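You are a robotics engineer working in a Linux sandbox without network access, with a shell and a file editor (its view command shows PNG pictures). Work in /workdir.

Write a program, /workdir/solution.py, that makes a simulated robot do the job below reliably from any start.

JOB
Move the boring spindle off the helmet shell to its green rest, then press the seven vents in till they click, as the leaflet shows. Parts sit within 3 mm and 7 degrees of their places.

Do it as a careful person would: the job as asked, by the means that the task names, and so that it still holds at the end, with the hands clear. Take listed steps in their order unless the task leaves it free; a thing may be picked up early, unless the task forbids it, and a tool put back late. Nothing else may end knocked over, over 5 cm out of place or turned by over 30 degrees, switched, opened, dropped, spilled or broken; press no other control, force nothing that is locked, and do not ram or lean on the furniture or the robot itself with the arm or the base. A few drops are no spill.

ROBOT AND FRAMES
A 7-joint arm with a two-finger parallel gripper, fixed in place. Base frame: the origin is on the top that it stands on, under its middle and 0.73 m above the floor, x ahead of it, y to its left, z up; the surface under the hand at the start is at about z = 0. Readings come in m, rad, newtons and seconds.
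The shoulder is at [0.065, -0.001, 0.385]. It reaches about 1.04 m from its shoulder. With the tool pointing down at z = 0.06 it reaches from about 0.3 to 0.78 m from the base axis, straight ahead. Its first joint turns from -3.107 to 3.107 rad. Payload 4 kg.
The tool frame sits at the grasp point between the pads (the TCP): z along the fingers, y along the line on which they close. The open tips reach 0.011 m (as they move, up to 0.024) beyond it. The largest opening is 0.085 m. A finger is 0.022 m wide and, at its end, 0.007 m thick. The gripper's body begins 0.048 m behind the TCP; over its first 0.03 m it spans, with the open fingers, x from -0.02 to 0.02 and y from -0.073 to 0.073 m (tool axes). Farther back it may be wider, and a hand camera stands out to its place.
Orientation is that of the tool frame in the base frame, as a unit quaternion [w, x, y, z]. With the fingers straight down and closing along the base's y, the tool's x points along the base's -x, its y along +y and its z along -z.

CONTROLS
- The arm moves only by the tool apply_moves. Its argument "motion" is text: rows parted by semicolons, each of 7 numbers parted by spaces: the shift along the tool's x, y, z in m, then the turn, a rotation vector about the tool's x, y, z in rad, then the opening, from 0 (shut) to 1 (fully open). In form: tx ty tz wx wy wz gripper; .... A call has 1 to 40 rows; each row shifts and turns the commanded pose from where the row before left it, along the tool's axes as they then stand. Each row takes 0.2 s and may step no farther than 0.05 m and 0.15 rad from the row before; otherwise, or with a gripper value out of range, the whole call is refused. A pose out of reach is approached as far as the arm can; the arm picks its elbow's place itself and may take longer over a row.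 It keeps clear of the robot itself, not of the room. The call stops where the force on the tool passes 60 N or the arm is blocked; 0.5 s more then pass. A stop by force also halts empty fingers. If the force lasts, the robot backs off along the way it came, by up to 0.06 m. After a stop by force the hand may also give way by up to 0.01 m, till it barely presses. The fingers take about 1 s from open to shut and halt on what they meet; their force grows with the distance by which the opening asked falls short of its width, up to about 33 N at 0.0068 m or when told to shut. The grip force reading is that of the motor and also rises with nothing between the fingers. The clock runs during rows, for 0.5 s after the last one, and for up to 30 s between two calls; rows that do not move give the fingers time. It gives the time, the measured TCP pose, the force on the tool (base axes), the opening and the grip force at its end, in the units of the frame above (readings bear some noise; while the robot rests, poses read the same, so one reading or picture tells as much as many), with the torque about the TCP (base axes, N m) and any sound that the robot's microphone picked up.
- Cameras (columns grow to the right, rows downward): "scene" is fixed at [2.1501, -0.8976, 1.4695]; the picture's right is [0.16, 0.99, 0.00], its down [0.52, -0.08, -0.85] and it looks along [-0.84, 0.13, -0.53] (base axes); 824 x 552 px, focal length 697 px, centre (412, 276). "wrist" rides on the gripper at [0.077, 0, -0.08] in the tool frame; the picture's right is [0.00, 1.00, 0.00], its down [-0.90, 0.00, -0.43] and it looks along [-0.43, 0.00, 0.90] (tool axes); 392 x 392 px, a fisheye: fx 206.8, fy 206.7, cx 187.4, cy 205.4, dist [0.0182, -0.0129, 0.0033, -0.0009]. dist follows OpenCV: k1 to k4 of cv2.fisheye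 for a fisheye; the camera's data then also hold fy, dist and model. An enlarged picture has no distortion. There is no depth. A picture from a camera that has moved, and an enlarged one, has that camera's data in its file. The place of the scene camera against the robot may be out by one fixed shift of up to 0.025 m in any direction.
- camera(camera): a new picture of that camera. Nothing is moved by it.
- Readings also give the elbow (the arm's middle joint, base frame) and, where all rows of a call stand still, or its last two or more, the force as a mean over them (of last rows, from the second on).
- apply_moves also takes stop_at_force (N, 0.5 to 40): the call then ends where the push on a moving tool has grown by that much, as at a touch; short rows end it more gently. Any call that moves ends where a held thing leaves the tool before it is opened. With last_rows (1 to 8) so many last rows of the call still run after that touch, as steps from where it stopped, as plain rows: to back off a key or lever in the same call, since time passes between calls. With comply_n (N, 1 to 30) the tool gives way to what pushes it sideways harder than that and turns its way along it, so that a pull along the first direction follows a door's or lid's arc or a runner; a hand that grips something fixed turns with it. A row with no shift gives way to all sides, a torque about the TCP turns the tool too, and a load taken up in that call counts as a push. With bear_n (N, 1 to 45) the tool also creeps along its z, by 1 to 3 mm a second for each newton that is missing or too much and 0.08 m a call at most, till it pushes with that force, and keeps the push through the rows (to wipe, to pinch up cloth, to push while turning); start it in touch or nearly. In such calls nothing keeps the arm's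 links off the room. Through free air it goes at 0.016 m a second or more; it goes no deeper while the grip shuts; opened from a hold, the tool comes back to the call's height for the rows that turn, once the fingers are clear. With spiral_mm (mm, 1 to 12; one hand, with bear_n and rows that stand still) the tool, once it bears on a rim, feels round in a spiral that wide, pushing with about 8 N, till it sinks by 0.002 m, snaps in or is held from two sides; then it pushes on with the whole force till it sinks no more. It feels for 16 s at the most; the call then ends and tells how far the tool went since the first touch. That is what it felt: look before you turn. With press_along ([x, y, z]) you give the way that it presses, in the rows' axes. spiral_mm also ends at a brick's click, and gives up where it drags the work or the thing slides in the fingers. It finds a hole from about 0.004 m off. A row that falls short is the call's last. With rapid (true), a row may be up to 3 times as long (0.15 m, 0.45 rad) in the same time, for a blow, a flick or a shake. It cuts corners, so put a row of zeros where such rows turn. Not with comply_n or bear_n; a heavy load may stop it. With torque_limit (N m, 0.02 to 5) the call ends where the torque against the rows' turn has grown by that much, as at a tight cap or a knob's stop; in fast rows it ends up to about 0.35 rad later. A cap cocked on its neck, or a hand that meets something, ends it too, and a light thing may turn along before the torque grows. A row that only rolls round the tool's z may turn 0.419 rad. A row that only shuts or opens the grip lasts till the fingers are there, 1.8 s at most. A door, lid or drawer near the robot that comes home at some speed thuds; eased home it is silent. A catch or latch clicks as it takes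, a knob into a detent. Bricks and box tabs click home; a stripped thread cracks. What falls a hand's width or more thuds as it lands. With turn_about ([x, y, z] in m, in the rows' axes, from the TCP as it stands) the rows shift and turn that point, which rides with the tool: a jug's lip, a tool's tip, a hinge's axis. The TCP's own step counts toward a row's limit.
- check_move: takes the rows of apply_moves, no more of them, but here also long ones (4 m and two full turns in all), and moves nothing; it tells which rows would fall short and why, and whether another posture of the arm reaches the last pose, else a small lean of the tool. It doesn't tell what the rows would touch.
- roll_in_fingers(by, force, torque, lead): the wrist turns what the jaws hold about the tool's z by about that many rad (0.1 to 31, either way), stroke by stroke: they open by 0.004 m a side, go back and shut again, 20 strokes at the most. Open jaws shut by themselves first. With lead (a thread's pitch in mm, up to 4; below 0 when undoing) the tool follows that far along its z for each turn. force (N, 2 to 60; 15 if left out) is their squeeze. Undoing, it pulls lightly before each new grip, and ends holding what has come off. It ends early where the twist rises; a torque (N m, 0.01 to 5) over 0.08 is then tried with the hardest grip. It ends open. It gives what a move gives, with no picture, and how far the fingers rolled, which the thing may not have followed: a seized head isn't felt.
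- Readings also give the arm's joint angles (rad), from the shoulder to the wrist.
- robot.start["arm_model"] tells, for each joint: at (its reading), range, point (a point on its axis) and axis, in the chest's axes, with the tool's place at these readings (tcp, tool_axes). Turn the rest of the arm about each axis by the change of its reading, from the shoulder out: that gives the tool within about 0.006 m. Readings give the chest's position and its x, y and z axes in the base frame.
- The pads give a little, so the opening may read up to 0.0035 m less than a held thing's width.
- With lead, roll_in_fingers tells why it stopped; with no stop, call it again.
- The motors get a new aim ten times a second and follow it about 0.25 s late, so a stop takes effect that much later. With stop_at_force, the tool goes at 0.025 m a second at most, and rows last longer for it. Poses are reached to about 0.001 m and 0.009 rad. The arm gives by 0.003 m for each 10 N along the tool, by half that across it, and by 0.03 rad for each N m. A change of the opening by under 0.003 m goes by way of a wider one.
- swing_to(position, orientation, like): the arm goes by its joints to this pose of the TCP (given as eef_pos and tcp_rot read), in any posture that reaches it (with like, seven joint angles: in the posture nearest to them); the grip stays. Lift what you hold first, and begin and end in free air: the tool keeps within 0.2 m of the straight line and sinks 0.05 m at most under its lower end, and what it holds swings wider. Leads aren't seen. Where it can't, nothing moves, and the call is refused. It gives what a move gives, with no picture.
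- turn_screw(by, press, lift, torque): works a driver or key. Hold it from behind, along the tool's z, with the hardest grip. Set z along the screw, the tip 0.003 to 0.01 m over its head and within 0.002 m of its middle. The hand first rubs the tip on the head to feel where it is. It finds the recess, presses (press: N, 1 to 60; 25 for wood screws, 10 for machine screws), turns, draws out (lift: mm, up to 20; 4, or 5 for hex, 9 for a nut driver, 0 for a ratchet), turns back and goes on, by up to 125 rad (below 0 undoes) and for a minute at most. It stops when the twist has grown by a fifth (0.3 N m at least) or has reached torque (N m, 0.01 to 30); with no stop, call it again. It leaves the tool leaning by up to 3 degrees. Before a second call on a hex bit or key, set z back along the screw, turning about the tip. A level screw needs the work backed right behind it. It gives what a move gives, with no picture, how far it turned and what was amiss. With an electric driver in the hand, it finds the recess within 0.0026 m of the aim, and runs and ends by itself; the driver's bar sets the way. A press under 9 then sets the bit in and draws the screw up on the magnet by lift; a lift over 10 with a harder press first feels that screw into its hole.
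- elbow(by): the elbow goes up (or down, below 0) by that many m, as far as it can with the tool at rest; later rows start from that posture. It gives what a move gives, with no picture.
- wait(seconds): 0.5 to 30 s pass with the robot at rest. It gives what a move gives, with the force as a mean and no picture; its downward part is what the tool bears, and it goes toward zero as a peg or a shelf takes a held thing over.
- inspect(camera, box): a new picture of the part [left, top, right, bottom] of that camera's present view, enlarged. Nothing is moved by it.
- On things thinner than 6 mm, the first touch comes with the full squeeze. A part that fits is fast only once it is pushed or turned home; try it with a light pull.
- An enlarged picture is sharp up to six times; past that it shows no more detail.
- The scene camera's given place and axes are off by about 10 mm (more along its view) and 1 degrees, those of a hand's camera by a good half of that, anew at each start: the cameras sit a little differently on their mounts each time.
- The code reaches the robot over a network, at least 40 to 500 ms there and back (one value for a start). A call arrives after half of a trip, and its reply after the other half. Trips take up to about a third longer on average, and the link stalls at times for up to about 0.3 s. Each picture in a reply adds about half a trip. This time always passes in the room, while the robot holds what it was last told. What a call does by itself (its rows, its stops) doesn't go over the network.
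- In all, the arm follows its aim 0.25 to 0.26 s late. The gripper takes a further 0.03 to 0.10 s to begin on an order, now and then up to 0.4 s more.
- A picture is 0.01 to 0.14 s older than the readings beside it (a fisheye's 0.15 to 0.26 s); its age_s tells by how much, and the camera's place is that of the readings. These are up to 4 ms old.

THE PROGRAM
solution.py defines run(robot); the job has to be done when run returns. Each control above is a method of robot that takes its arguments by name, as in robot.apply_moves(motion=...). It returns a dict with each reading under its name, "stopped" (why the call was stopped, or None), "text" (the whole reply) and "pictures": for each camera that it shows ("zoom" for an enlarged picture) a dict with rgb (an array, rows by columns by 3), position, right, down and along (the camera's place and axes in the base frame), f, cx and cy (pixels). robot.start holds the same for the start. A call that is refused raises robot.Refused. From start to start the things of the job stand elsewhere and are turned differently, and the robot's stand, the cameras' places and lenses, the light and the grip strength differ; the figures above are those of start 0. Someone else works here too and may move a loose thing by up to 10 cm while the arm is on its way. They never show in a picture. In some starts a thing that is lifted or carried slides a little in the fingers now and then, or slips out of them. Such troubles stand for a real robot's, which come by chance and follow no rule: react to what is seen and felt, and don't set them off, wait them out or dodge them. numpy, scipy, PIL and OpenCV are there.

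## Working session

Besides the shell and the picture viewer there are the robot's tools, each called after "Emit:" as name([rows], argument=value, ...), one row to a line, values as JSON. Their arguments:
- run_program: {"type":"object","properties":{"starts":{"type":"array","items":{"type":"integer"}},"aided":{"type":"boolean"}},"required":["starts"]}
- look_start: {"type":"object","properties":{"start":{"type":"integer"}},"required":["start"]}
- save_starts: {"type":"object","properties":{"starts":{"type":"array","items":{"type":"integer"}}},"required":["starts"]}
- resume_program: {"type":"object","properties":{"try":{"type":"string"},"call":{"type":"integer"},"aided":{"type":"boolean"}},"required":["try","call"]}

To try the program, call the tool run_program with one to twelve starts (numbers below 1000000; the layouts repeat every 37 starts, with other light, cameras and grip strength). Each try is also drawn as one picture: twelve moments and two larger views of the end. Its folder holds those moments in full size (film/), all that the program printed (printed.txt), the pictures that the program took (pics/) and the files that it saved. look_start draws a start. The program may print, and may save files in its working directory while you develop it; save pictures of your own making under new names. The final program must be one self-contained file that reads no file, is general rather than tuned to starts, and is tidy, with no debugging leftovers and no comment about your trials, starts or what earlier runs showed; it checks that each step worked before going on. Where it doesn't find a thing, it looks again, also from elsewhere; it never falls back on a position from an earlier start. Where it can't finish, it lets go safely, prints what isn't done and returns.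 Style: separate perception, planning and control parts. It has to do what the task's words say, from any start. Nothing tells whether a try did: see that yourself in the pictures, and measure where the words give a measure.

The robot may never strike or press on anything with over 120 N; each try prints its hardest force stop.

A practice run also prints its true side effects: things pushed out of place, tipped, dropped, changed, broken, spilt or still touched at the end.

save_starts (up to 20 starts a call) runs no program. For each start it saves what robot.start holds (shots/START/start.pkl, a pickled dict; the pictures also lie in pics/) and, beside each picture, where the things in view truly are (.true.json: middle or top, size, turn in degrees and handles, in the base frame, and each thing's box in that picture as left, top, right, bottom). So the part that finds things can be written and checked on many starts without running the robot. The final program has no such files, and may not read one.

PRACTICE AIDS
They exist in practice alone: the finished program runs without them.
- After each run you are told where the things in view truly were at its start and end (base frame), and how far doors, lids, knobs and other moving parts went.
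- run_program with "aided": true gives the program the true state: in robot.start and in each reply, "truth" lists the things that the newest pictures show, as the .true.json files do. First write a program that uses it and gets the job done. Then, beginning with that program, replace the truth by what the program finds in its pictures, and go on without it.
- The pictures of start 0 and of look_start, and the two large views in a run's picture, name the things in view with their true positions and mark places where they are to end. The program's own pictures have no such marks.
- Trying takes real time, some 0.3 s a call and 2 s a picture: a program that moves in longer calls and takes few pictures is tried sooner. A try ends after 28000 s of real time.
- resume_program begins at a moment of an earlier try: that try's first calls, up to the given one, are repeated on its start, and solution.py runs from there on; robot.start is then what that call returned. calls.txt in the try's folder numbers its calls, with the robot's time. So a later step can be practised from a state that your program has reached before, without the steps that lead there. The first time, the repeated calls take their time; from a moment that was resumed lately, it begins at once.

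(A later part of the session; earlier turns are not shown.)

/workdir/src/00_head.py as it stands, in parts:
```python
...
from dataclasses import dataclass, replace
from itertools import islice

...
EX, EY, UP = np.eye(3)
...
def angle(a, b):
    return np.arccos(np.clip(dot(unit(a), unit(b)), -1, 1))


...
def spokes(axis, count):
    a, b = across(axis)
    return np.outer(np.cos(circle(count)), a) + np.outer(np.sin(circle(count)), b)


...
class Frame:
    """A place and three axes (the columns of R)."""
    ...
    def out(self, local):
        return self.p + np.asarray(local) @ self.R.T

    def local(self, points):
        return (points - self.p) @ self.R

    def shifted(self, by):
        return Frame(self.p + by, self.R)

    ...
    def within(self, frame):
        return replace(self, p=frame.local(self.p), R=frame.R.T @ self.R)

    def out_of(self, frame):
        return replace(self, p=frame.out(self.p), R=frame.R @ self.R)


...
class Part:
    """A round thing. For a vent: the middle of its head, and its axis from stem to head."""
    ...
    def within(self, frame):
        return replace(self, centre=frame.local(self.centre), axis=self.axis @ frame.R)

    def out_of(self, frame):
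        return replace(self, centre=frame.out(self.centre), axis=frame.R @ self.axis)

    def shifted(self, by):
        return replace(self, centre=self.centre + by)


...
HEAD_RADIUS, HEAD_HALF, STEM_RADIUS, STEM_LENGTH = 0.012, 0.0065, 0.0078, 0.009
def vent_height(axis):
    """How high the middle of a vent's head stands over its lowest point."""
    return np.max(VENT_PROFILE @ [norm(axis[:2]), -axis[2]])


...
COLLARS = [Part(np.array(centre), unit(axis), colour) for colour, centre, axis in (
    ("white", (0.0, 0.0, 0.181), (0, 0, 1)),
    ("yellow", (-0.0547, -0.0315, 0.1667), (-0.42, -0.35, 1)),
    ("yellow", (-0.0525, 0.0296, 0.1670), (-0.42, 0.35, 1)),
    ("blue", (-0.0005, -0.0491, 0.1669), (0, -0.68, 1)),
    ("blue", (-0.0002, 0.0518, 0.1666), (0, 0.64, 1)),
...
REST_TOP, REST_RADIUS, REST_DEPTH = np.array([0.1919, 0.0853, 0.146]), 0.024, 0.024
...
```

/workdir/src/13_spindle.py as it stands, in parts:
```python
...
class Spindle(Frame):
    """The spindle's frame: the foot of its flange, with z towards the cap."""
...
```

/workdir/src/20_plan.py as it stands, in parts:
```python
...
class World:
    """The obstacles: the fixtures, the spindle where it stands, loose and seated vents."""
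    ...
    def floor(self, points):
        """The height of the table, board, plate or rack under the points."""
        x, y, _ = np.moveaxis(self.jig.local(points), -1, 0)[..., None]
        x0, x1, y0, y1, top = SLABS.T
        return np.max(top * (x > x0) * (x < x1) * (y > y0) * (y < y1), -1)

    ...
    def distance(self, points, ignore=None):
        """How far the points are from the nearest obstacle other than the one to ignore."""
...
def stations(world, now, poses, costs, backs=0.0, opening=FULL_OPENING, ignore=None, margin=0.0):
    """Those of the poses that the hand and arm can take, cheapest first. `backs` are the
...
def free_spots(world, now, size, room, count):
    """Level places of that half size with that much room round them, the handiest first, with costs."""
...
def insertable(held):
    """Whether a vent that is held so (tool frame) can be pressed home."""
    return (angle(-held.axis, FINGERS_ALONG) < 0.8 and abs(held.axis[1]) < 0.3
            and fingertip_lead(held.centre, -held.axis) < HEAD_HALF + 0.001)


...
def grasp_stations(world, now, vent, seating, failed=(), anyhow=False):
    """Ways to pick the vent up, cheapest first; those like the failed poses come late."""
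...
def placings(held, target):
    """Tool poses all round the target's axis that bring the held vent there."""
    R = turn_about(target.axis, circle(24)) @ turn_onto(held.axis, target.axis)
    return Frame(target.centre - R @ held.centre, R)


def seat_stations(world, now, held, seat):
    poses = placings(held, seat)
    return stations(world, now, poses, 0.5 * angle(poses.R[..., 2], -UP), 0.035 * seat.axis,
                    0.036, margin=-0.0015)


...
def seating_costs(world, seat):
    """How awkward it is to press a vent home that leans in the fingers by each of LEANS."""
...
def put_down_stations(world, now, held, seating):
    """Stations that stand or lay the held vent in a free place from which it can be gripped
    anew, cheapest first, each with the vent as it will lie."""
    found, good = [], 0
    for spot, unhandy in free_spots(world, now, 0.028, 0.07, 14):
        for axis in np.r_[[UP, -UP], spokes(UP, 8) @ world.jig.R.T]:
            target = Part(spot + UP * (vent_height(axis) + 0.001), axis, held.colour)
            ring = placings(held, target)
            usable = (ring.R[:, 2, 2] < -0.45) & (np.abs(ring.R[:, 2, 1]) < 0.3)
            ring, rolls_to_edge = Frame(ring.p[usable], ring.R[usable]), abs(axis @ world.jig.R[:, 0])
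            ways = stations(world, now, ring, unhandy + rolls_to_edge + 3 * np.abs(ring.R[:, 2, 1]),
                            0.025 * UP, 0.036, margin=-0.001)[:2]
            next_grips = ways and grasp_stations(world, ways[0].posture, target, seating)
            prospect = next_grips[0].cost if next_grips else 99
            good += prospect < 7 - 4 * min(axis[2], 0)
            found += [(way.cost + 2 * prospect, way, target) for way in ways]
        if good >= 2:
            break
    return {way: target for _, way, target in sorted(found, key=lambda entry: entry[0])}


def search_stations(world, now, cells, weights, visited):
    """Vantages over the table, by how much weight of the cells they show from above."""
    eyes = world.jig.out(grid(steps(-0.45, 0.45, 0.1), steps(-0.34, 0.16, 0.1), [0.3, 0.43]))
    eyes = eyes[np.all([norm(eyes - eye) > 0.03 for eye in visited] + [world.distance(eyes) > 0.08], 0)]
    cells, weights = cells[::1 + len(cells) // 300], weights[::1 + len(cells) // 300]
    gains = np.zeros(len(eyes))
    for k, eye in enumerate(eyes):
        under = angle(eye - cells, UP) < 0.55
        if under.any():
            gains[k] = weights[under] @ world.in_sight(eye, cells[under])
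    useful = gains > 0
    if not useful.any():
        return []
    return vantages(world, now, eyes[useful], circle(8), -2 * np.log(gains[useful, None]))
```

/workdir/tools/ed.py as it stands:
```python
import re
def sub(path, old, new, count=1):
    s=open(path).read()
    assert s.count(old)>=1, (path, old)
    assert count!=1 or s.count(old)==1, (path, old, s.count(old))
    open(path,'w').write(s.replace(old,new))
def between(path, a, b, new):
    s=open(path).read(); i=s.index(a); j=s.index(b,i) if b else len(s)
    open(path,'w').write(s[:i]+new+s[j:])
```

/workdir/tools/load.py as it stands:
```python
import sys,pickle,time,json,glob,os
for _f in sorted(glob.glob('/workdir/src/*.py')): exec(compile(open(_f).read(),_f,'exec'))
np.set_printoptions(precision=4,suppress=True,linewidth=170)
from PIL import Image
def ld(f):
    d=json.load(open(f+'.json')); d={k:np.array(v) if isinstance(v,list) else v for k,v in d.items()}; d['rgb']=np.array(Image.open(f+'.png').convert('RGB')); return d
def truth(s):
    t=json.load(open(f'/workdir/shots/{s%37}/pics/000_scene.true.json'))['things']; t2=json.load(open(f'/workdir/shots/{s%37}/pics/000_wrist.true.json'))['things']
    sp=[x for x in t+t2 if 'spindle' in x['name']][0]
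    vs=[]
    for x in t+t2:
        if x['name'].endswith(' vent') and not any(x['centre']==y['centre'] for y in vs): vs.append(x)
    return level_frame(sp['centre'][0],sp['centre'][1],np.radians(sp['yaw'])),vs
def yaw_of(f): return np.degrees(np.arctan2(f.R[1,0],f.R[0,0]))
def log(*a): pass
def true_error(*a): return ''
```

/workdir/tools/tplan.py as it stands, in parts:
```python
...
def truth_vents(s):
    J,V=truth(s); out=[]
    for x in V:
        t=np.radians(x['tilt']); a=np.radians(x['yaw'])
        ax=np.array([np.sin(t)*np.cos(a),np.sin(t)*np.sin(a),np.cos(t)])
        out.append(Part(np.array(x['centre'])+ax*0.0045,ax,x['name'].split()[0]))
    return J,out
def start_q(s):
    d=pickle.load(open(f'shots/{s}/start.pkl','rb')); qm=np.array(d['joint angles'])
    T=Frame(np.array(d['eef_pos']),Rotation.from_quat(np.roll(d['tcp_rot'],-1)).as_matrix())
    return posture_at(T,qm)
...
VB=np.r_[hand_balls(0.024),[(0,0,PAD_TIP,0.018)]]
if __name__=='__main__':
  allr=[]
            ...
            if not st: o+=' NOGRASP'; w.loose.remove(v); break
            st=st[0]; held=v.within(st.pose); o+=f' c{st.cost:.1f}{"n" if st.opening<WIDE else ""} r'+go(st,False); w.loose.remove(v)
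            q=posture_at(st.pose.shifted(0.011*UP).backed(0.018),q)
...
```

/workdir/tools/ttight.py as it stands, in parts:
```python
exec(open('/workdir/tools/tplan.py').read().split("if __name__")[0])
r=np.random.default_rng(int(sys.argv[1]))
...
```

```bash
cd /workdir && cat > /tmp/tput.py <<'EOF'
exec(open('/workdir/tools/tplan.py').read().split("if __name__")[0])
r=np.random.default_rng(1)
for k in range(14):
    s=r.integers(37); J,V=truth_vents(s); w=World(J); w.spindle=Spindle(J.out(REST_TOP),J.R); w.loose=[v for v in V if v.colour in('red','blue')]
    while True:
        pl=r.uniform([-0.4,-0.28],[0.4,0.24]); p=J.out([*pl,0]); t=np.radians(r.choice([180,180,90])); a=r.uniform(0,7); ax=np.array([np.sin(t)*np.cos(a),np.sin(t)*np.sin(a),np.cos(t)])
        p[2]=w.floor(p)+vent_height(ax)
        if w.distance(p[None]+0.03*UP)[0]>0.025: break
    v=Part(p,ax,'yellow'); w.loose.append(v); c=COLLARS[1+r.integers(6)]; seat=c.shifted(c.axis*HEAD_HALF).out_of(J); sc=seating_costs(w,seat); q=start_q(s)
    o=f'{s:2} {pl} t{np.degrees(t):.0f}'
    for _ in range(6):
        st=grasp_stations(w,q,v,sc,(),True)
        if not st: o+=' NOGRASP'; break
        st=st[0]; held=v.within(st.pose); o+=f' c{st.cost:.1f}'; w.loose.remove(v); q=st.posture
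        if insertable(held) and seat_stations(w,None,held,seat): o+=' IN'; break
        t1=time.time(); p=next(iter(put_down_stations(w,q,held,sc).items()),None)
        if p is None: o+=' NOPUT'; break
        v=p[1]; w.loose.append(v); q=p[0].posture; o+=f' put({time.time()-t1:.1f}s J{np.round(J.local(v.centre)[:2],2)} t{np.degrees(angle(v.axis,UP)):.0f})'
    print(o,flush=True)
EOF
timeout 550 python /tmp/tput.py
```

```text
17 [ 0.3604 -0.205 ] t180 c10.9 put(5.5s J[ 0.2  -0.21] t90) c4.4 put(2.6s J[ 0.18 -0.21] t0) c1.4 IN
11 [-0.0613  0.1504] t180 c14.8 put(8.5s J[-0.3   0.11] t180) c10.8 put(5.2s J[-0.32  0.11] t90) c6.6 put(4.8s J[-0.32  0.11] t0) c1.2 IN
 3 [ 0.2028 -0.0002] t180 c10.9 put(4.4s J[ 0.2  -0.09] t90) c4.9 put(4.6s J[ 0.2  -0.09] t0) c1.1 IN
29 [-0.1574 -0.0442] t90 c5.4 put(3.8s J[-0.3   0.11] t0) c1.2 IN
33 [-0.1901  0.1102] t180 c12.8 put(10.3s J[-0.3   0.11] t180) c11.3 put(2.3s J[-0.32  0.11] t90) c6.5 put(2.4s J[-0.4   0.11] t0) c1.1 IN
17 [0.3846 0.2201] t180 c12.1 put(3.6s J[0.3  0.21] t90) c7.9 put(13.7s J[ 0.18 -0.21] t90) c4.5 put(2.4s J[ 0.18 -0.21] t0) c1.1 IN
34 [-0.3073  0.0442] t180 c13.2 put(15.9s J[-0.32  0.06] t180) c11.4 put(2.7s J[-0.3   0.11] t90) c4.9 put(2.5s J[-0.32  0.11] t0) c1.2 IN
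28 [-0.3683 -0.0051] t90 c19.1 put(8.0s J[-0.4   0.01] t90) c5.6 put(1.6s J[-0.4   0.09] t0) c1.8 IN
 2 [0.1131 0.1634] t180 c19.4 put(7.5s J[ 0.15 -0.09] t180) c10.6 put(6.8s J[ 0.15 -0.21] t90) c4.5 put(4.4s J[ 0.15 -0.21] t0) c1.4 IN
12 [-0.2817  0.1462] t180 c13.2 put(11.6s J[-0.3   0.11] t180) c11.4 put(4.0s J[-0.3   0.11] t90) c4.8 put(3.6s J[-0.3   0.11] t0) c1.4 IN
32 [ 0.2419 -0.1805] t180 c11.7 put(6.8s J[ 0.23 -0.24] t90) c4.5 put(4.1s J[ 0.23 -0.24] t0) c0.9 IN
31 [0.289  0.1758] t180 c13.1 put(4.0s J[0.28 0.21] t180) c10.6 put(3.0s J[0.33 0.19] t90) c4.7 put(2.8s J[0.35 0.19] t0) c1.0 IN
34 [-0.1745 -0.1681] t90 c23.5 put(4.7s J[ 0.13 -0.21] t90) c4.2 put(4.0s J[ 0.13 -0.21] t0) c1.4 IN
36 [-0.2796 -0.0292] t90 c5.4 put(3.2s J[-0.3   0.11] t0) c1.0 IN
```

```bash
cd /workdir && python - <<'EOF'
exec(open('tools/ed.py').read())
P='src/20_plan.py'
between(P,'    found, good = [], 0\n','def search_stations(','''    found, good = [], 0
    axes = np.r_[[UP, -UP], sorted(spokes(UP, 8), key=lambda axis: abs(axis[0]))]
    for (spot, unhandy), axis in product(free_spots(world, now, 0.028, 0.07, 14), axes):
        target = Part(spot + UP * (vent_height(axis) + 0.001), world.jig.R @ axis, held.colour)
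        ring = placings(held, target)
        usable = (ring.R[:, 2, 2] < -0.45) & (np.abs(ring.R[:, 2, 1]) < 0.3)
        ring, rolls_to_edge = Frame(ring.p[usable], ring.R[usable]), abs(axis[0])
        ways = stations(world, now, ring, unhandy + rolls_to_edge + 3 * np.abs(ring.R[:, 2, 1]),
                        0.025 * UP, 0.036, margin=-0.001)[:2]
        next_grips = ways and grasp_stations(world, ways[0].posture, target, seating)
        prospect = next_grips[0].cost if next_grips else 99
        found += [(way.cost + 2 * prospect, way, target) for way in ways]
        good += prospect < 7 - 4 * min(axis[2], 0)
        if good == 2:
            break
    return {way: target for _, way, target in sorted(found, key=lambda entry: entry[0])}


''')
sub('src/00_head.py','from itertools import islice','from itertools import islice, product')
EOF
timeout 550 python /tmp/tput.py && python tools/build.py
```

```text
17 [ 0.3604 -0.205 ] t180 c10.9 put(2.1s J[ 0.2  -0.21] t90) c5.7 put(1.2s J[ 0.18 -0.21] t0) c0.9 IN
11 [-0.0613  0.1504] t180 c14.8 put(15.2s J[-0.3   0.11] t180) c10.8 put(2.9s J[-0.32  0.11] t90) c6.6 put(1.7s J[-0.32  0.11] t0) c1.2 IN
 3 [ 0.2028 -0.0002] t180 c10.9 put(4.9s J[ 0.2  -0.09] t90) c6.1 put(2.6s J[ 0.2  -0.09] t0) c1.1 IN
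29 [-0.1574 -0.0442] t90 c5.4 put(2.4s J[-0.3   0.11] t0) c1.2 IN
33 [-0.1901  0.1102] t180 c12.8 put(19.4s J[-0.3   0.11] t180) c11.3 put(2.2s J[-0.32  0.11] t90) c6.5 put(2.8s J[-0.4   0.11] t0) c1.1 IN
17 [0.3846 0.2201] t180 c12.1 put(4.0s J[0.3  0.21] t90) c7.9 put(18.0s J[ 0.2  -0.06] t90) c5.3 put(2.4s J[ 0.15 -0.09] t0) c0.9 IN
34 [-0.3073  0.0442] t180 c13.2 put(18.6s J[-0.32  0.06] t180) c11.4 put(2.4s J[-0.3   0.11] t90) c4.9 put(2.9s J[-0.32  0.11] t0) c1.2 IN
28 [-0.3683 -0.0051] t90 c19.1 put(5.4s J[-0.4   0.01] t90) c5.6 put(1.4s J[-0.4   0.09] t0) c1.8 IN
 2 [0.1131 0.1634] t180 c19.4 put(10.5s J[ 0.15 -0.09] t180) c10.6 put(2.2s J[ 0.15 -0.21] t90) c5.7 put(1.2s J[ 0.15 -0.21] t0) c1.0 IN
12 [-0.2817  0.1462] t180 c13.2 put(12.4s J[-0.3   0.11] t180) c11.4 put(4.6s J[-0.3   0.11] t90) c4.8 put(1.3s J[-0.3   0.11] t0) c1.4 IN
32 [ 0.2419 -0.1805] t180 c11.7 put(2.4s J[ 0.23 -0.24] t90) c5.8 put(2.0s J[ 0.23 -0.24] t0) c0.9 IN
31 [0.289  0.1758] t180 c13.1 put(4.0s J[0.28 0.21] t180) c10.6 put(2.4s J[0.33 0.19] t90) c5.1 put(1.8s J[0.33 0.19] t0) c1.1 IN
34 [-0.1745 -0.1681] t90 c23.5 put(2.3s J[ 0.13 -0.21] t90) c4.2 put(1.9s J[ 0.13 -0.21] t0) c1.4 IN
36 [-0.2796 -0.0292] t90 c5.4 put(1.5s J[-0.3   0.11] t0) c1.0 IN
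2204 lines
```

Emit:
run_program(starts=[4,6,7,11,12,13,16,17,18,20,22,24], aided=true)

```text
start 4: the program ran to its end; ended at 513 s after 297 calls; force stops 0; side effects: none; picture: runs/019_start4/film.png
truly, at the start (base frame, m): boring spindle middle [0.363, 0.327, 0.242], turned 0.0 degrees; red vent middle [0.167, 0.292, 0.022], turned 127.0 degrees; blue vent middle [0.696, 0.243, 0.021], turned -146.0 degrees; yellow vent middle [0.093, 0.335, 0.021], turned 16.0 degrees; yellow vent middle [0.686, 0.099, 0.011], turned 3.0 degrees; blue vent middle [0.178, 0.169, 0.021], turned 106.0 degrees; red vent middle [0.714, 0.329, 0.021], turned -146.0 degrees; white vent middle [0.163, 0.122, 0.011], turned 48.0 degrees; helmet shell jig middle [0.397, 0.328, 0.095], turned 0.0 degrees
truly, at the end (base frame, m): boring spindle middle [0.555, 0.413, 0.206], turned -1.0 degrees; red vent middle [0.418, 0.359, 0.168], turned 102.0 degrees; blue vent middle [0.362, 0.276, 0.169], turned 106.0 degrees; yellow vent middle [0.307, 0.295, 0.169], turned 48.0 degrees; yellow vent middle [0.309, 0.358, 0.169], turned -133.0 degrees; blue vent middle [0.363, 0.381, 0.169], turned 39.0 degrees; red vent middle [0.412, 0.298, 0.169], turned 145.0 degrees; white vent middle [0.363, 0.327, 0.183], turned -6.0 degrees; helmet shell jig middle [0.398, 0.328, 0.095], turned 0.0 degrees; shell vent kit board middle [0.38, 0.323, 0.011], turned 0.0 degrees
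calibrated [0.3627 0.327  0.    ] -0.04611349851690284
put down [0.5125 0.1168 0.013 ] [0.0008 1.     0.    ]
put down [0.5125 0.1168 0.0165] [0. 0. 1.]
Done: the spindle is on its rest and the seven vents have clicked in.

start 6: the program ran to its end; ended at 742 s after 362 calls; force stops 0; side effects: vent0 is still touched; picture: runs/019_start6/film.png
truly, at the start (base frame, m): boring spindle middle [0.453, 0.01, 0.242], turned -45.0 degrees; red vent middle [0.299, 0.248, 0.022], turned -140.0 degrees; blue vent middle [0.532, -0.402, 0.011], turned 9.0 degrees; yellow vent middle [0.335, 0.313, 0.021], turned -108.0 degrees; yellow vent middle [0.67, 0.03, 0.011], turned 160.0 degrees; blue vent middle [0.164, 0.088, 0.021], turned 129.0 degrees; red vent middle [0.729, -0.228, 0.021], turned -85.0 degrees; white vent middle [0.569, 0.134, 0.011], turned -165.0 degrees
truly, at the end (base frame, m): boring spindle middle [0.649, -0.065, 0.206], turned -45.0 degrees; red vent middle [0.361, 0.178, 0.05], turned -33.0 degrees; blue vent middle [0.491, 0.048, 0.169], turned -125.0 degrees; yellow vent middle [0.39, 0.027, 0.168], turned -63.0 degrees; blue vent middle [0.416, -0.025, 0.169], turned 140.0 degrees; red vent middle [0.467, -0.046, 0.168], turned -165.0 degrees; white vent middle [0.453, 0.01, 0.183], turned 147.0 degrees; helmet shell jig middle [0.478, -0.014, 0.095], turned -45.0 degrees; shell vent kit board middle [0.462, -0.005, 0.011], turned -45.0 degrees; shell vent leaflet middle [0.413, 0.428, 0.133], turned -45.0 degrees
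calibrated [0.453  0.0096 0.    ] -44.97632018327385
SETBACK what was held slipped out of the fingers
SETBACK what was held slipped out of the fingers
put down [ 0.5344 -0.1919  0.0275] [ 0.  0. -1.]
put down [ 0.5344 -0.1919  0.033 ] [-1.     -0.0004  0.    ]
put down [ 0.5168 -0.1742  0.0365] [0. 0. 1.]
SETBACK what was held slipped out of the fingers
SETBACK there was no free way to go
SETBACK there was no free way to go
SETBACK there was no free way to go
SETBACK there was no free way to go
SETBACK there was no free way to go
SETBACK there was no free way to go
SETBACK there was no free way to go
SETBACK there was no free way to go
SETBACK there was no free way to go
SETBACK there was no free way to go
SETBACK there was no free way to go
SETBACK there was no free way to go
SETBACK there was no free way to go
Stopped, as there was no free way to go. Not done: red vent.
SETBACK there was no free way to go
SETBACK there was no free way to go
SETBACK there was no free way to go
The hand is not clear, as there was no free way to go.

start 7: the program ran to its end; ended at 508 s after 277 calls; force stops 0; side effects: none; picture: runs/019_start7/film.png
truly, at the start (base frame, m): boring spindle middle [0.364, 0.327, 0.242], turned 0.0 degrees; red vent middle [0.046, 0.405, 0.021], turned 19.0 degrees; blue vent middle [0.688, 0.138, 0.011], turned 76.0 degrees; yellow vent middle [0.044, 0.451, 0.021], turned 71.0 degrees; yellow vent middle [0.697, 0.262, 0.021], turned 11.0 degrees; blue vent middle [0.332, 0.5, 0.011], turned 39.0 degrees; red vent middle [0.615, 0.125, 0.012], turned 160.0 degrees; white vent middle [0.321, 0.142, 0.011], turned 137.0 degrees
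truly, at the end (base frame, m): boring spindle middle [0.555, 0.413, 0.206], turned 0.0 degrees; red vent middle [0.413, 0.298, 0.169], turned -116.0 degrees; blue vent middle [0.362, 0.276, 0.169], turned 39.0 degrees; yellow vent middle [0.31, 0.358, 0.168], turned 17.0 degrees; yellow vent middle [0.307, 0.295, 0.168], turned -138.0 degrees; blue vent middle [0.363, 0.381, 0.168], turned 23.0 degrees; red vent middle [0.418, 0.359, 0.168], turned -118.0 degrees; white vent middle [0.364, 0.327, 0.183], turned -52.0 degrees; helmet shell jig middle [0.398, 0.328, 0.095], turned 0.0 degrees; shell vent kit board middle [0.38, 0.323, 0.011], turned 0.0 degrees
calibrated [0.3635 0.3266 0.    ] 0.035908422601107486
SETBACK the vent has been moved
put down [0.5137 0.1167 0.0165] [0. 0. 1.]
Done: the spindle is on its rest and the seven vents have clicked in.

start 11: the program ran to its end; ended at 403 s after 257 calls; force stops 0; side effects: none; picture: runs/019_start11/film.png
truly, at the start (base frame, m): boring spindle middle [0.488, -0.026, 0.242], turned -45.0 degrees; red vent middle [0.323, -0.149, 0.011], turned -24.0 degrees; blue vent middle [0.709, -0.26, 0.022], turned 174.0 degrees; yellow vent middle [0.37, 0.272, 0.021], turned 156.0 degrees; yellow vent middle [0.631, -0.379, 0.021], turned -69.0 degrees; blue vent middle [0.219, 0.097, 0.021], turned -125.0 degrees; red vent middle [0.796, -0.173, 0.021], turned 86.0 degrees; white vent middle [0.285, 0.146, 0.021], turned -163.0 degrees
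truly, at the end (base frame, m): boring spindle middle [0.684, -0.101, 0.206], turned -45.0 degrees; red vent middle [0.549, -0.042, 0.169], turned -92.0 degrees; blue vent middle [0.526, 0.013, 0.168], turned -153.0 degrees; yellow vent middle [0.472, 0.034, 0.168], turned 94.0 degrees; yellow vent middle [0.426, -0.009, 0.168], turned 77.0 degrees; blue vent middle [0.452, -0.061, 0.168], turned -117.0 degrees; red vent middle [0.503, -0.081, 0.169], turned 4.0 degrees; white vent middle [0.488, -0.026, 0.183], turned 176.0 degrees; helmet shell jig middle [0.513, -0.049, 0.095], turned -45.0 degrees; shell vent kit board middle [0.497, -0.04, 0.011], turned -45.0 degrees
calibrated [ 0.4879 -0.0253  0.    ] -44.91992412901575
Done: the spindle is on its rest and the seven vents have clicked in.

start 12: the program ran to its end; ended at 772 s after 464 calls; force stops 0; side effects: none; picture: runs/019_start12/film.png
truly, at the start (base frame, m): boring spindle middle [0.414, 0.277, 0.242], turned 0.0 degrees; red vent middle [0.158, 0.076, 0.012], turned 1.0 degrees; blue vent middle [0.536, 0.074, 0.011], turned -102.0 degrees; yellow vent middle [0.199, 0.091, 0.011], turned -9.0 degrees; yellow vent middle [0.457, 0.073, 0.011], turned -82.0 degrees; red vent middle [0.694, 0.392, 0.021], turned 85.0 degrees; white vent middle [0.366, 0.098, 0.011], turned 78.0 degrees
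truly, at the end (base frame, m): boring spindle middle [0.605, 0.363, 0.206], turned 0.0 degrees; red vent middle [0.468, 0.308, 0.169], turned -131.0 degrees; blue vent middle [0.412, 0.226, 0.169], turned -163.0 degrees; yellow vent middle [0.357, 0.245, 0.168], turned -35.0 degrees; yellow vent middle [0.359, 0.308, 0.168], turned -73.0 degrees; blue vent middle [0.413, 0.331, 0.168], turned 21.0 degrees; red vent middle [0.462, 0.248, 0.168], turned 90.0 degrees; white vent middle [0.414, 0.277, 0.183], turned 115.0 degrees; helmet shell jig middle [0.448, 0.278, 0.095], turned 0.0 degrees; shell vent kit board middle [0.43, 0.273, 0.011], turned 0.0 degrees
calibrated [0.4126 0.2771 0.    ] -0.0736454551345802
SETBACK the grip on the vent failed
SETBACK the vent has been moved
put down [0.4623 0.067  0.013 ] [-0.708  -0.7062  0.    ]
put down [0.4623 0.067  0.0165] [0. 0. 1.]
put down [0.5123 0.067  0.0075] [ 0.  0. -1.]
put down [0.5123 0.067  0.013 ] [-0.708  -0.7062  0.    ]
put down [0.5123 0.067  0.0165] [0. 0. 1.]
put down [0.5123 0.067  0.013 ] [-0.0013 -1.      0.    ]
put down [0.5123 0.067  0.0165] [0. 0. 1.]
Done: the spindle is on its rest and the seven vents have clicked in.

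start 13: the program ran to its end; ended at 420 s after 253 calls; force stops 0; side effects: none; picture: runs/019_start13/film.png
truly, at the start (base frame, m): boring spindle middle [0.414, 0.277, 0.242], turned 0.0 degrees; red vent middle [0.416, 0.099, 0.011], turned 120.0 degrees; blue vent middle [0.705, 0.386, 0.021], turned 165.0 degrees; yellow vent middle [0.121, 0.256, 0.021], turned 108.0 degrees; yellow vent middle [0.767, 0.217, 0.021], turned -37.0 degrees; blue vent middle [0.223, 0.354, 0.021], turned -170.0 degrees; red vent middle [0.674, 0.181, 0.022], turned -18.0 degrees; white vent middle [0.457, 0.122, 0.021], turned 2.0 degrees
truly, at the end (base frame, m): boring spindle middle [0.605, 0.362, 0.206], turned 0.0 degrees; red vent middle [0.462, 0.248, 0.168], turned 82.0 degrees; blue vent middle [0.413, 0.331, 0.169], turned -180.0 degrees; yellow vent middle [0.359, 0.308, 0.168], turned 67.0 degrees; yellow vent middle [0.357, 0.245, 0.168], turned -160.0 degrees; blue vent middle [0.412, 0.226, 0.169], turned 113.0 degrees; red vent middle [0.468, 0.308, 0.168], turned 150.0 degrees; white vent middle [0.414, 0.277, 0.183], turned 29.0 degrees; helmet shell jig middle [0.448, 0.278, 0.095], turned 0.0 degrees; shell vent kit board middle [0.43, 0.273, 0.011], turned 0.0 degrees
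calibrated [0.4134 0.2765 0.    ] -0.059677883443417866
Done: the spindle is on its rest and the seven vents have clicked in.

start 16: the program ran to its end; ended at 755 s after 426 calls; force stops 0; side effects: none; picture: runs/019_start16/film.png
truly, at the start (base frame, m): boring spindle middle [0.364, 0.327, 0.242], turned 0.0 degrees; red vent middle [0.218, 0.149, 0.011], turned 136.0 degrees; blue vent middle [0.535, 0.544, 0.011], turned 12.0 degrees; yellow vent middle [0.402, 0.495, 0.011], turned -173.0 degrees; yellow vent middle [0.74, 0.255, 0.021], turned -70.0 degrees; blue vent middle [0.096, 0.414, 0.021], turned -99.0 degrees; red vent middle [0.434, 0.144, 0.011], turned -147.0 degrees; white vent middle [0.078, 0.333, 0.021], turned 74.0 degrees
truly, at the end (base frame, m): boring spindle middle [0.555, 0.413, 0.206], turned 0.0 degrees; red vent middle [0.418, 0.359, 0.168], turned 167.0 degrees; blue vent middle [0.363, 0.381, 0.169], turned 93.0 degrees; yellow vent middle [0.31, 0.358, 0.169], turned -101.0 degrees; yellow vent middle [0.307, 0.295, 0.168], turned 99.0 degrees; blue vent middle [0.362, 0.276, 0.169], turned -54.0 degrees; red vent middle [0.412, 0.298, 0.168], turned -140.0 degrees; white vent middle [0.363, 0.327, 0.183], turned -81.0 degrees; helmet shell jig middle [0.398, 0.328, 0.095], turned 0.0 degrees; shell vent kit board middle [0.38, 0.323, 0.011], turned 0.0 degrees
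calibrated [0.3624 0.3276 0.    ] -0.07033222785669806
put down [0.5123 0.2424 0.0365] [0. 0. 1.]
put down [0.5377 0.5424 0.0075] [ 0.  0. -1.]
put down [0.4627 0.5425 0.013 ] [ 1.     -0.0012  0.    ]
put down [0.0626 0.443  0.023 ] [-0.708  -0.7062  0.    ]
put down [0.0376 0.443  0.0265] [0. 0. 1.]
SETBACK the grip on the vent failed
Done: the spindle is on its rest and the seven vents have clicked in.

start 17: the program ran to its end; ended at 564 s after 333 calls; force stops 0; side effects: none; picture: runs/019_start17/film.png
truly, at the start (base frame, m): boring spindle middle [0.453, 0.01, 0.242], turned -45.0 degrees; red vent middle [0.232, 0.25, 0.021], turned 90.0 degrees; blue vent middle [0.723, -0.203, 0.021], turned 161.0 degrees; yellow vent middle [0.532, 0.193, 0.011], turned -77.0 degrees; yellow vent middle [0.762, -0.145, 0.021], turned -97.0 degrees; blue vent middle [0.243, 0.188, 0.021], turned -168.0 degrees; red vent middle [0.707, -0.119, 0.021], turned -4.0 degrees; white vent middle [0.281, 0.283, 0.021], turned -178.0 degrees; helmet shell jig middle [0.478, -0.014, 0.095], turned -45.0 degrees; shell vent leaflet middle [0.406, 0.44, 0.133], turned -45.0 degrees
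truly, at the end (base frame, m): boring spindle middle [0.649, -0.065, 0.206], turned -45.0 degrees; red vent middle [0.467, -0.045, 0.168], turned 96.0 degrees; blue vent middle [0.416, -0.025, 0.169], turned -66.0 degrees; yellow vent middle [0.39, 0.027, 0.168], turned -54.0 degrees; blue vent middle [0.49, 0.048, 0.168], turned 167.0 degrees; red vent middle [0.513, -0.006, 0.168], turned -65.0 degrees; white vent middle [0.453, 0.01, 0.183], turned -120.0 degrees; helmet shell jig middle [0.478, -0.014, 0.095], turned -45.0 degrees; shell vent kit board middle [0.462, -0.005, 0.011], turned -45.0 degrees
calibrated [0.4526 0.0102 0.    ] -44.83939386550077
SETBACK what was held slipped out of the fingers
put down [ 0.5345 -0.1911  0.033 ] [-0.7051 -0.7091  0.    ]
put down [ 0.5168 -0.1735  0.0365] [0. 0. 1.]
Done: the spindle is on its rest and the seven vents have clicked in.

start 18: the program ran to its end; ended at 552 s after 309 calls; force stops 0; side effects: none; picture: runs/019_start18/film.png
truly, at the start (base frame, m): boring spindle middle [0.488, -0.026, 0.242], turned -45.0 degrees; red vent middle [0.305, -0.122, 0.011], turned -50.0 degrees; blue vent middle [0.467, -0.317, 0.011], turned 14.0 degrees; yellow vent middle [0.573, 0.17, 0.011], turned -86.0 degrees; yellow vent middle [0.748, -0.314, 0.021], turned -132.0 degrees; blue vent middle [0.368, -0.186, 0.011], turned 116.0 degrees; red vent middle [0.779, -0.175, 0.021], turned 43.0 degrees; white vent middle [0.202, -0.01, 0.011], turned -148.0 degrees; helmet shell jig middle [0.513, -0.049, 0.095], turned -45.0 degrees
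truly, at the end (base frame, m): boring spindle middle [0.685, -0.1, 0.206], turned -45.0 degrees; red vent middle [0.549, -0.041, 0.169], turned 142.0 degrees; blue vent middle [0.526, 0.013, 0.168], turned 140.0 degrees; yellow vent middle [0.472, 0.034, 0.168], turned -108.0 degrees; yellow vent middle [0.426, -0.009, 0.168], turned 37.0 degrees; blue vent middle [0.452, -0.061, 0.168], turned 146.0 degrees; red vent middle [0.502, -0.081, 0.169], turned -37.0 degrees; white vent middle [0.488, -0.026, 0.183], turned -126.0 degrees; helmet shell jig middle [0.513, -0.049, 0.095], turned -45.0 degrees; shell vent kit board middle [0.497, -0.04, 0.011], turned -45.0 degrees
calibrated [ 0.4884 -0.0253  0.    ] -44.85457795052653
put down [ 0.4466 -0.28    0.013 ] [0.7053 0.7089 0.    ]
put down [ 0.4289 -0.2623  0.0165] [0. 0. 1.]
Done: the spindle is on its rest and the seven vents have clicked in.

start 20: the program ran to its end; ended at 628 s after 329 calls; force stops 0; side effects: none; picture: runs/019_start20/film.png
truly, at the start (base frame, m): boring spindle middle [0.264, 0.327, 0.242], turned 0.0 degrees; red vent middle [0.162, 0.134, 0.011], turned -165.0 degrees; blue vent middle [0.402, 0.134, 0.011], turned -79.0 degrees; yellow vent middle [0.239, 0.504, 0.011], turned 159.0 degrees; yellow vent middle [0.369, 0.502, 0.011], turned 18.0 degrees; blue vent middle [-0.04, 0.264, 0.021], turned -147.0 degrees; red vent middle [0.521, 0.235, 0.021], turned 6.0 degrees; white vent middle [0.067, 0.392, 0.022], turned -98.0 degrees
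truly, at the end (base frame, m): boring spindle middle [0.455, 0.413, 0.206], turned 0.0 degrees; red vent middle [0.162, 0.134, 0.011], turned -165.0 degrees; blue vent middle [0.402, 0.134, 0.011], turned -79.0 degrees; blue vent middle [-0.04, 0.264, 0.021], turned -147.0 degrees; red vent middle [0.521, 0.235, 0.021], turned 6.0 degrees; white vent middle [-0.037, 0.443, 0.021], turned -118.0 degrees; shell vent leaflet middle [-0.048, 0.599, 0.133], turned 1.0 degrees; helmet shell jig middle [0.298, 0.328, 0.095], turned 0.0 degrees; shell vent kit board middle [0.28, 0.323, 0.011], turned 0.0 degrees
calibrated [0.2634 0.3272 0.    ] -0.1051577935940437
SETBACK the grip on the vent failed
put down [-0.0364  0.4427  0.0175] [ 0.  0. -1.]
put down [-0.0364  0.4427  0.0175] [ 0.  0. -1.]
put down [-0.0364  0.4427  0.0175] [ 0.  0. -1.]
put down [-0.0364  0.4427  0.0175] [ 0.  0. -1.]
put down [-0.0364  0.4427  0.0175] [ 0.  0. -1.]
put down [-0.0364  0.4427  0.0175] [ 0.  0. -1.]
put down [-0.0364  0.4427  0.0175] [ 0.  0. -1.]
put down [-0.0364  0.4427  0.0175] [ 0.  0. -1.]
put down [-0.0364  0.4427  0.0175] [ 0.  0. -1.]
put down [-0.0364  0.4427  0.0175] [ 0.  0. -1.]
put down [-0.0364  0.4427  0.0175] [ 0.  0. -1.]
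put down [-0.0364  0.4427  0.0175] [ 0.  0. -1.]
put down [-0.0364  0.4427  0.0175] [ 0.  0. -1.]
Stopped, as the grip on the vent failed. Not done: white vent, yellow vent, yellow vent, blue vent, blue vent, red vent, red vent.

start 22: the program ran to its end; ended at 604 s after 360 calls; force stops 0; side effects: none; picture: runs/019_start22/film.png
truly, at the start (base frame, m): boring spindle middle [0.413, 0.327, 0.242], turned 0.0 degrees; red vent middle [0.256, 0.118, 0.011], turned -55.0 degrees; blue vent middle [0.587, 0.132, 0.011], turned 165.0 degrees; yellow vent middle [0.33, 0.13, 0.012], turned 149.0 degrees; yellow vent middle [0.441, 0.499, 0.011], turned -158.0 degrees; blue vent middle [0.135, 0.343, 0.022], turned 88.0 degrees; red vent middle [0.78, 0.398, 0.021], turned -22.0 degrees; white vent middle [0.428, 0.12, 0.011], turned -65.0 degrees
truly, at the end (base frame, m): boring spindle middle [0.605, 0.413, 0.206], turned 0.0 degrees; red vent middle [0.468, 0.358, 0.169], turned -128.0 degrees; blue vent middle [0.413, 0.381, 0.168], turned -98.0 degrees; yellow vent middle [0.359, 0.358, 0.168], turned 101.0 degrees; yellow vent middle [0.357, 0.295, 0.168], turned 174.0 degrees; blue vent middle [0.412, 0.276, 0.169], turned 10.0 degrees; red vent middle [0.462, 0.298, 0.168], turned -102.0 degrees; white vent middle [0.413, 0.327, 0.183], turned -113.0 degrees; helmet shell jig middle [0.448, 0.328, 0.095], turned 0.0 degrees; shell vent kit board middle [0.43, 0.323, 0.011], turned 0.0 degrees
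calibrated [0.4126 0.3277 0.    ] -0.07791222107013752
put down [0.4873 0.1176 0.013 ] [-0.0014 -1.      0.    ]
put down [0.5123 0.1176 0.0165] [0. 0. 1.]
SETBACK the grip on the vent failed
SETBACK the vent has been moved
put down [0.1128 0.4431 0.0265] [0. 0. 1.]
Done: the spindle is on its rest and the seven vents have clicked in.

start 24: the program ran to its end; ended at 517 s after 308 calls; force stops 0; side effects: none; picture: runs/019_start24/film.png
truly, at the start (base frame, m): boring spindle middle [0.453, 0.01, 0.242], turned -45.0 degrees; red vent middle [0.152, 0.056, 0.012], turned -45.0 degrees; blue vent middle [0.762, -0.118, 0.021], turned -110.0 degrees; yellow vent middle [0.23, -0.019, 0.011], turned -48.0 degrees; yellow vent middle [0.63, -0.312, 0.021], turned 145.0 degrees; blue vent middle [0.244, 0.262, 0.021], turned -73.0 degrees; red vent middle [0.53, -0.294, 0.021], turned 55.0 degrees; white vent middle [0.204, 0.153, 0.021], turned 72.0 degrees; helmet shell jig middle [0.478, -0.014, 0.095], turned -45.0 degrees; shell vent kit board middle [0.462, -0.005, 0.011], turned -45.0 degrees
truly, at the end (base frame, m): boring spindle middle [0.649, -0.065, 0.206], turned -45.0 degrees; red vent middle [0.513, -0.006, 0.169], turned -41.0 degrees; blue vent middle [0.49, 0.048, 0.168], turned -46.0 degrees; yellow vent middle [0.436, 0.07, 0.168], turned -91.0 degrees; yellow vent middle [0.39, 0.027, 0.168], turned -91.0 degrees; blue vent middle [0.416, -0.025, 0.169], turned -151.0 degrees; red vent middle [0.467, -0.046, 0.169], turned 21.0 degrees; white vent middle [0.453, 0.01, 0.183], turned 17.0 degrees; helmet shell jig middle [0.478, -0.014, 0.095], turned -45.0 degrees; shell vent kit board middle [0.462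, -0.005, 0.011], turned -45.0 degrees
calibrated [0.4527 0.0111 0.    ] -44.942302886658275
put down [0.3216 0.3044 0.023 ] [-1.    -0.001  0.   ]
put down [0.3039 0.3221 0.0265] [0. 0. 1.]
Done: the spindle is on its rest and the seven vents have clicked in.
```

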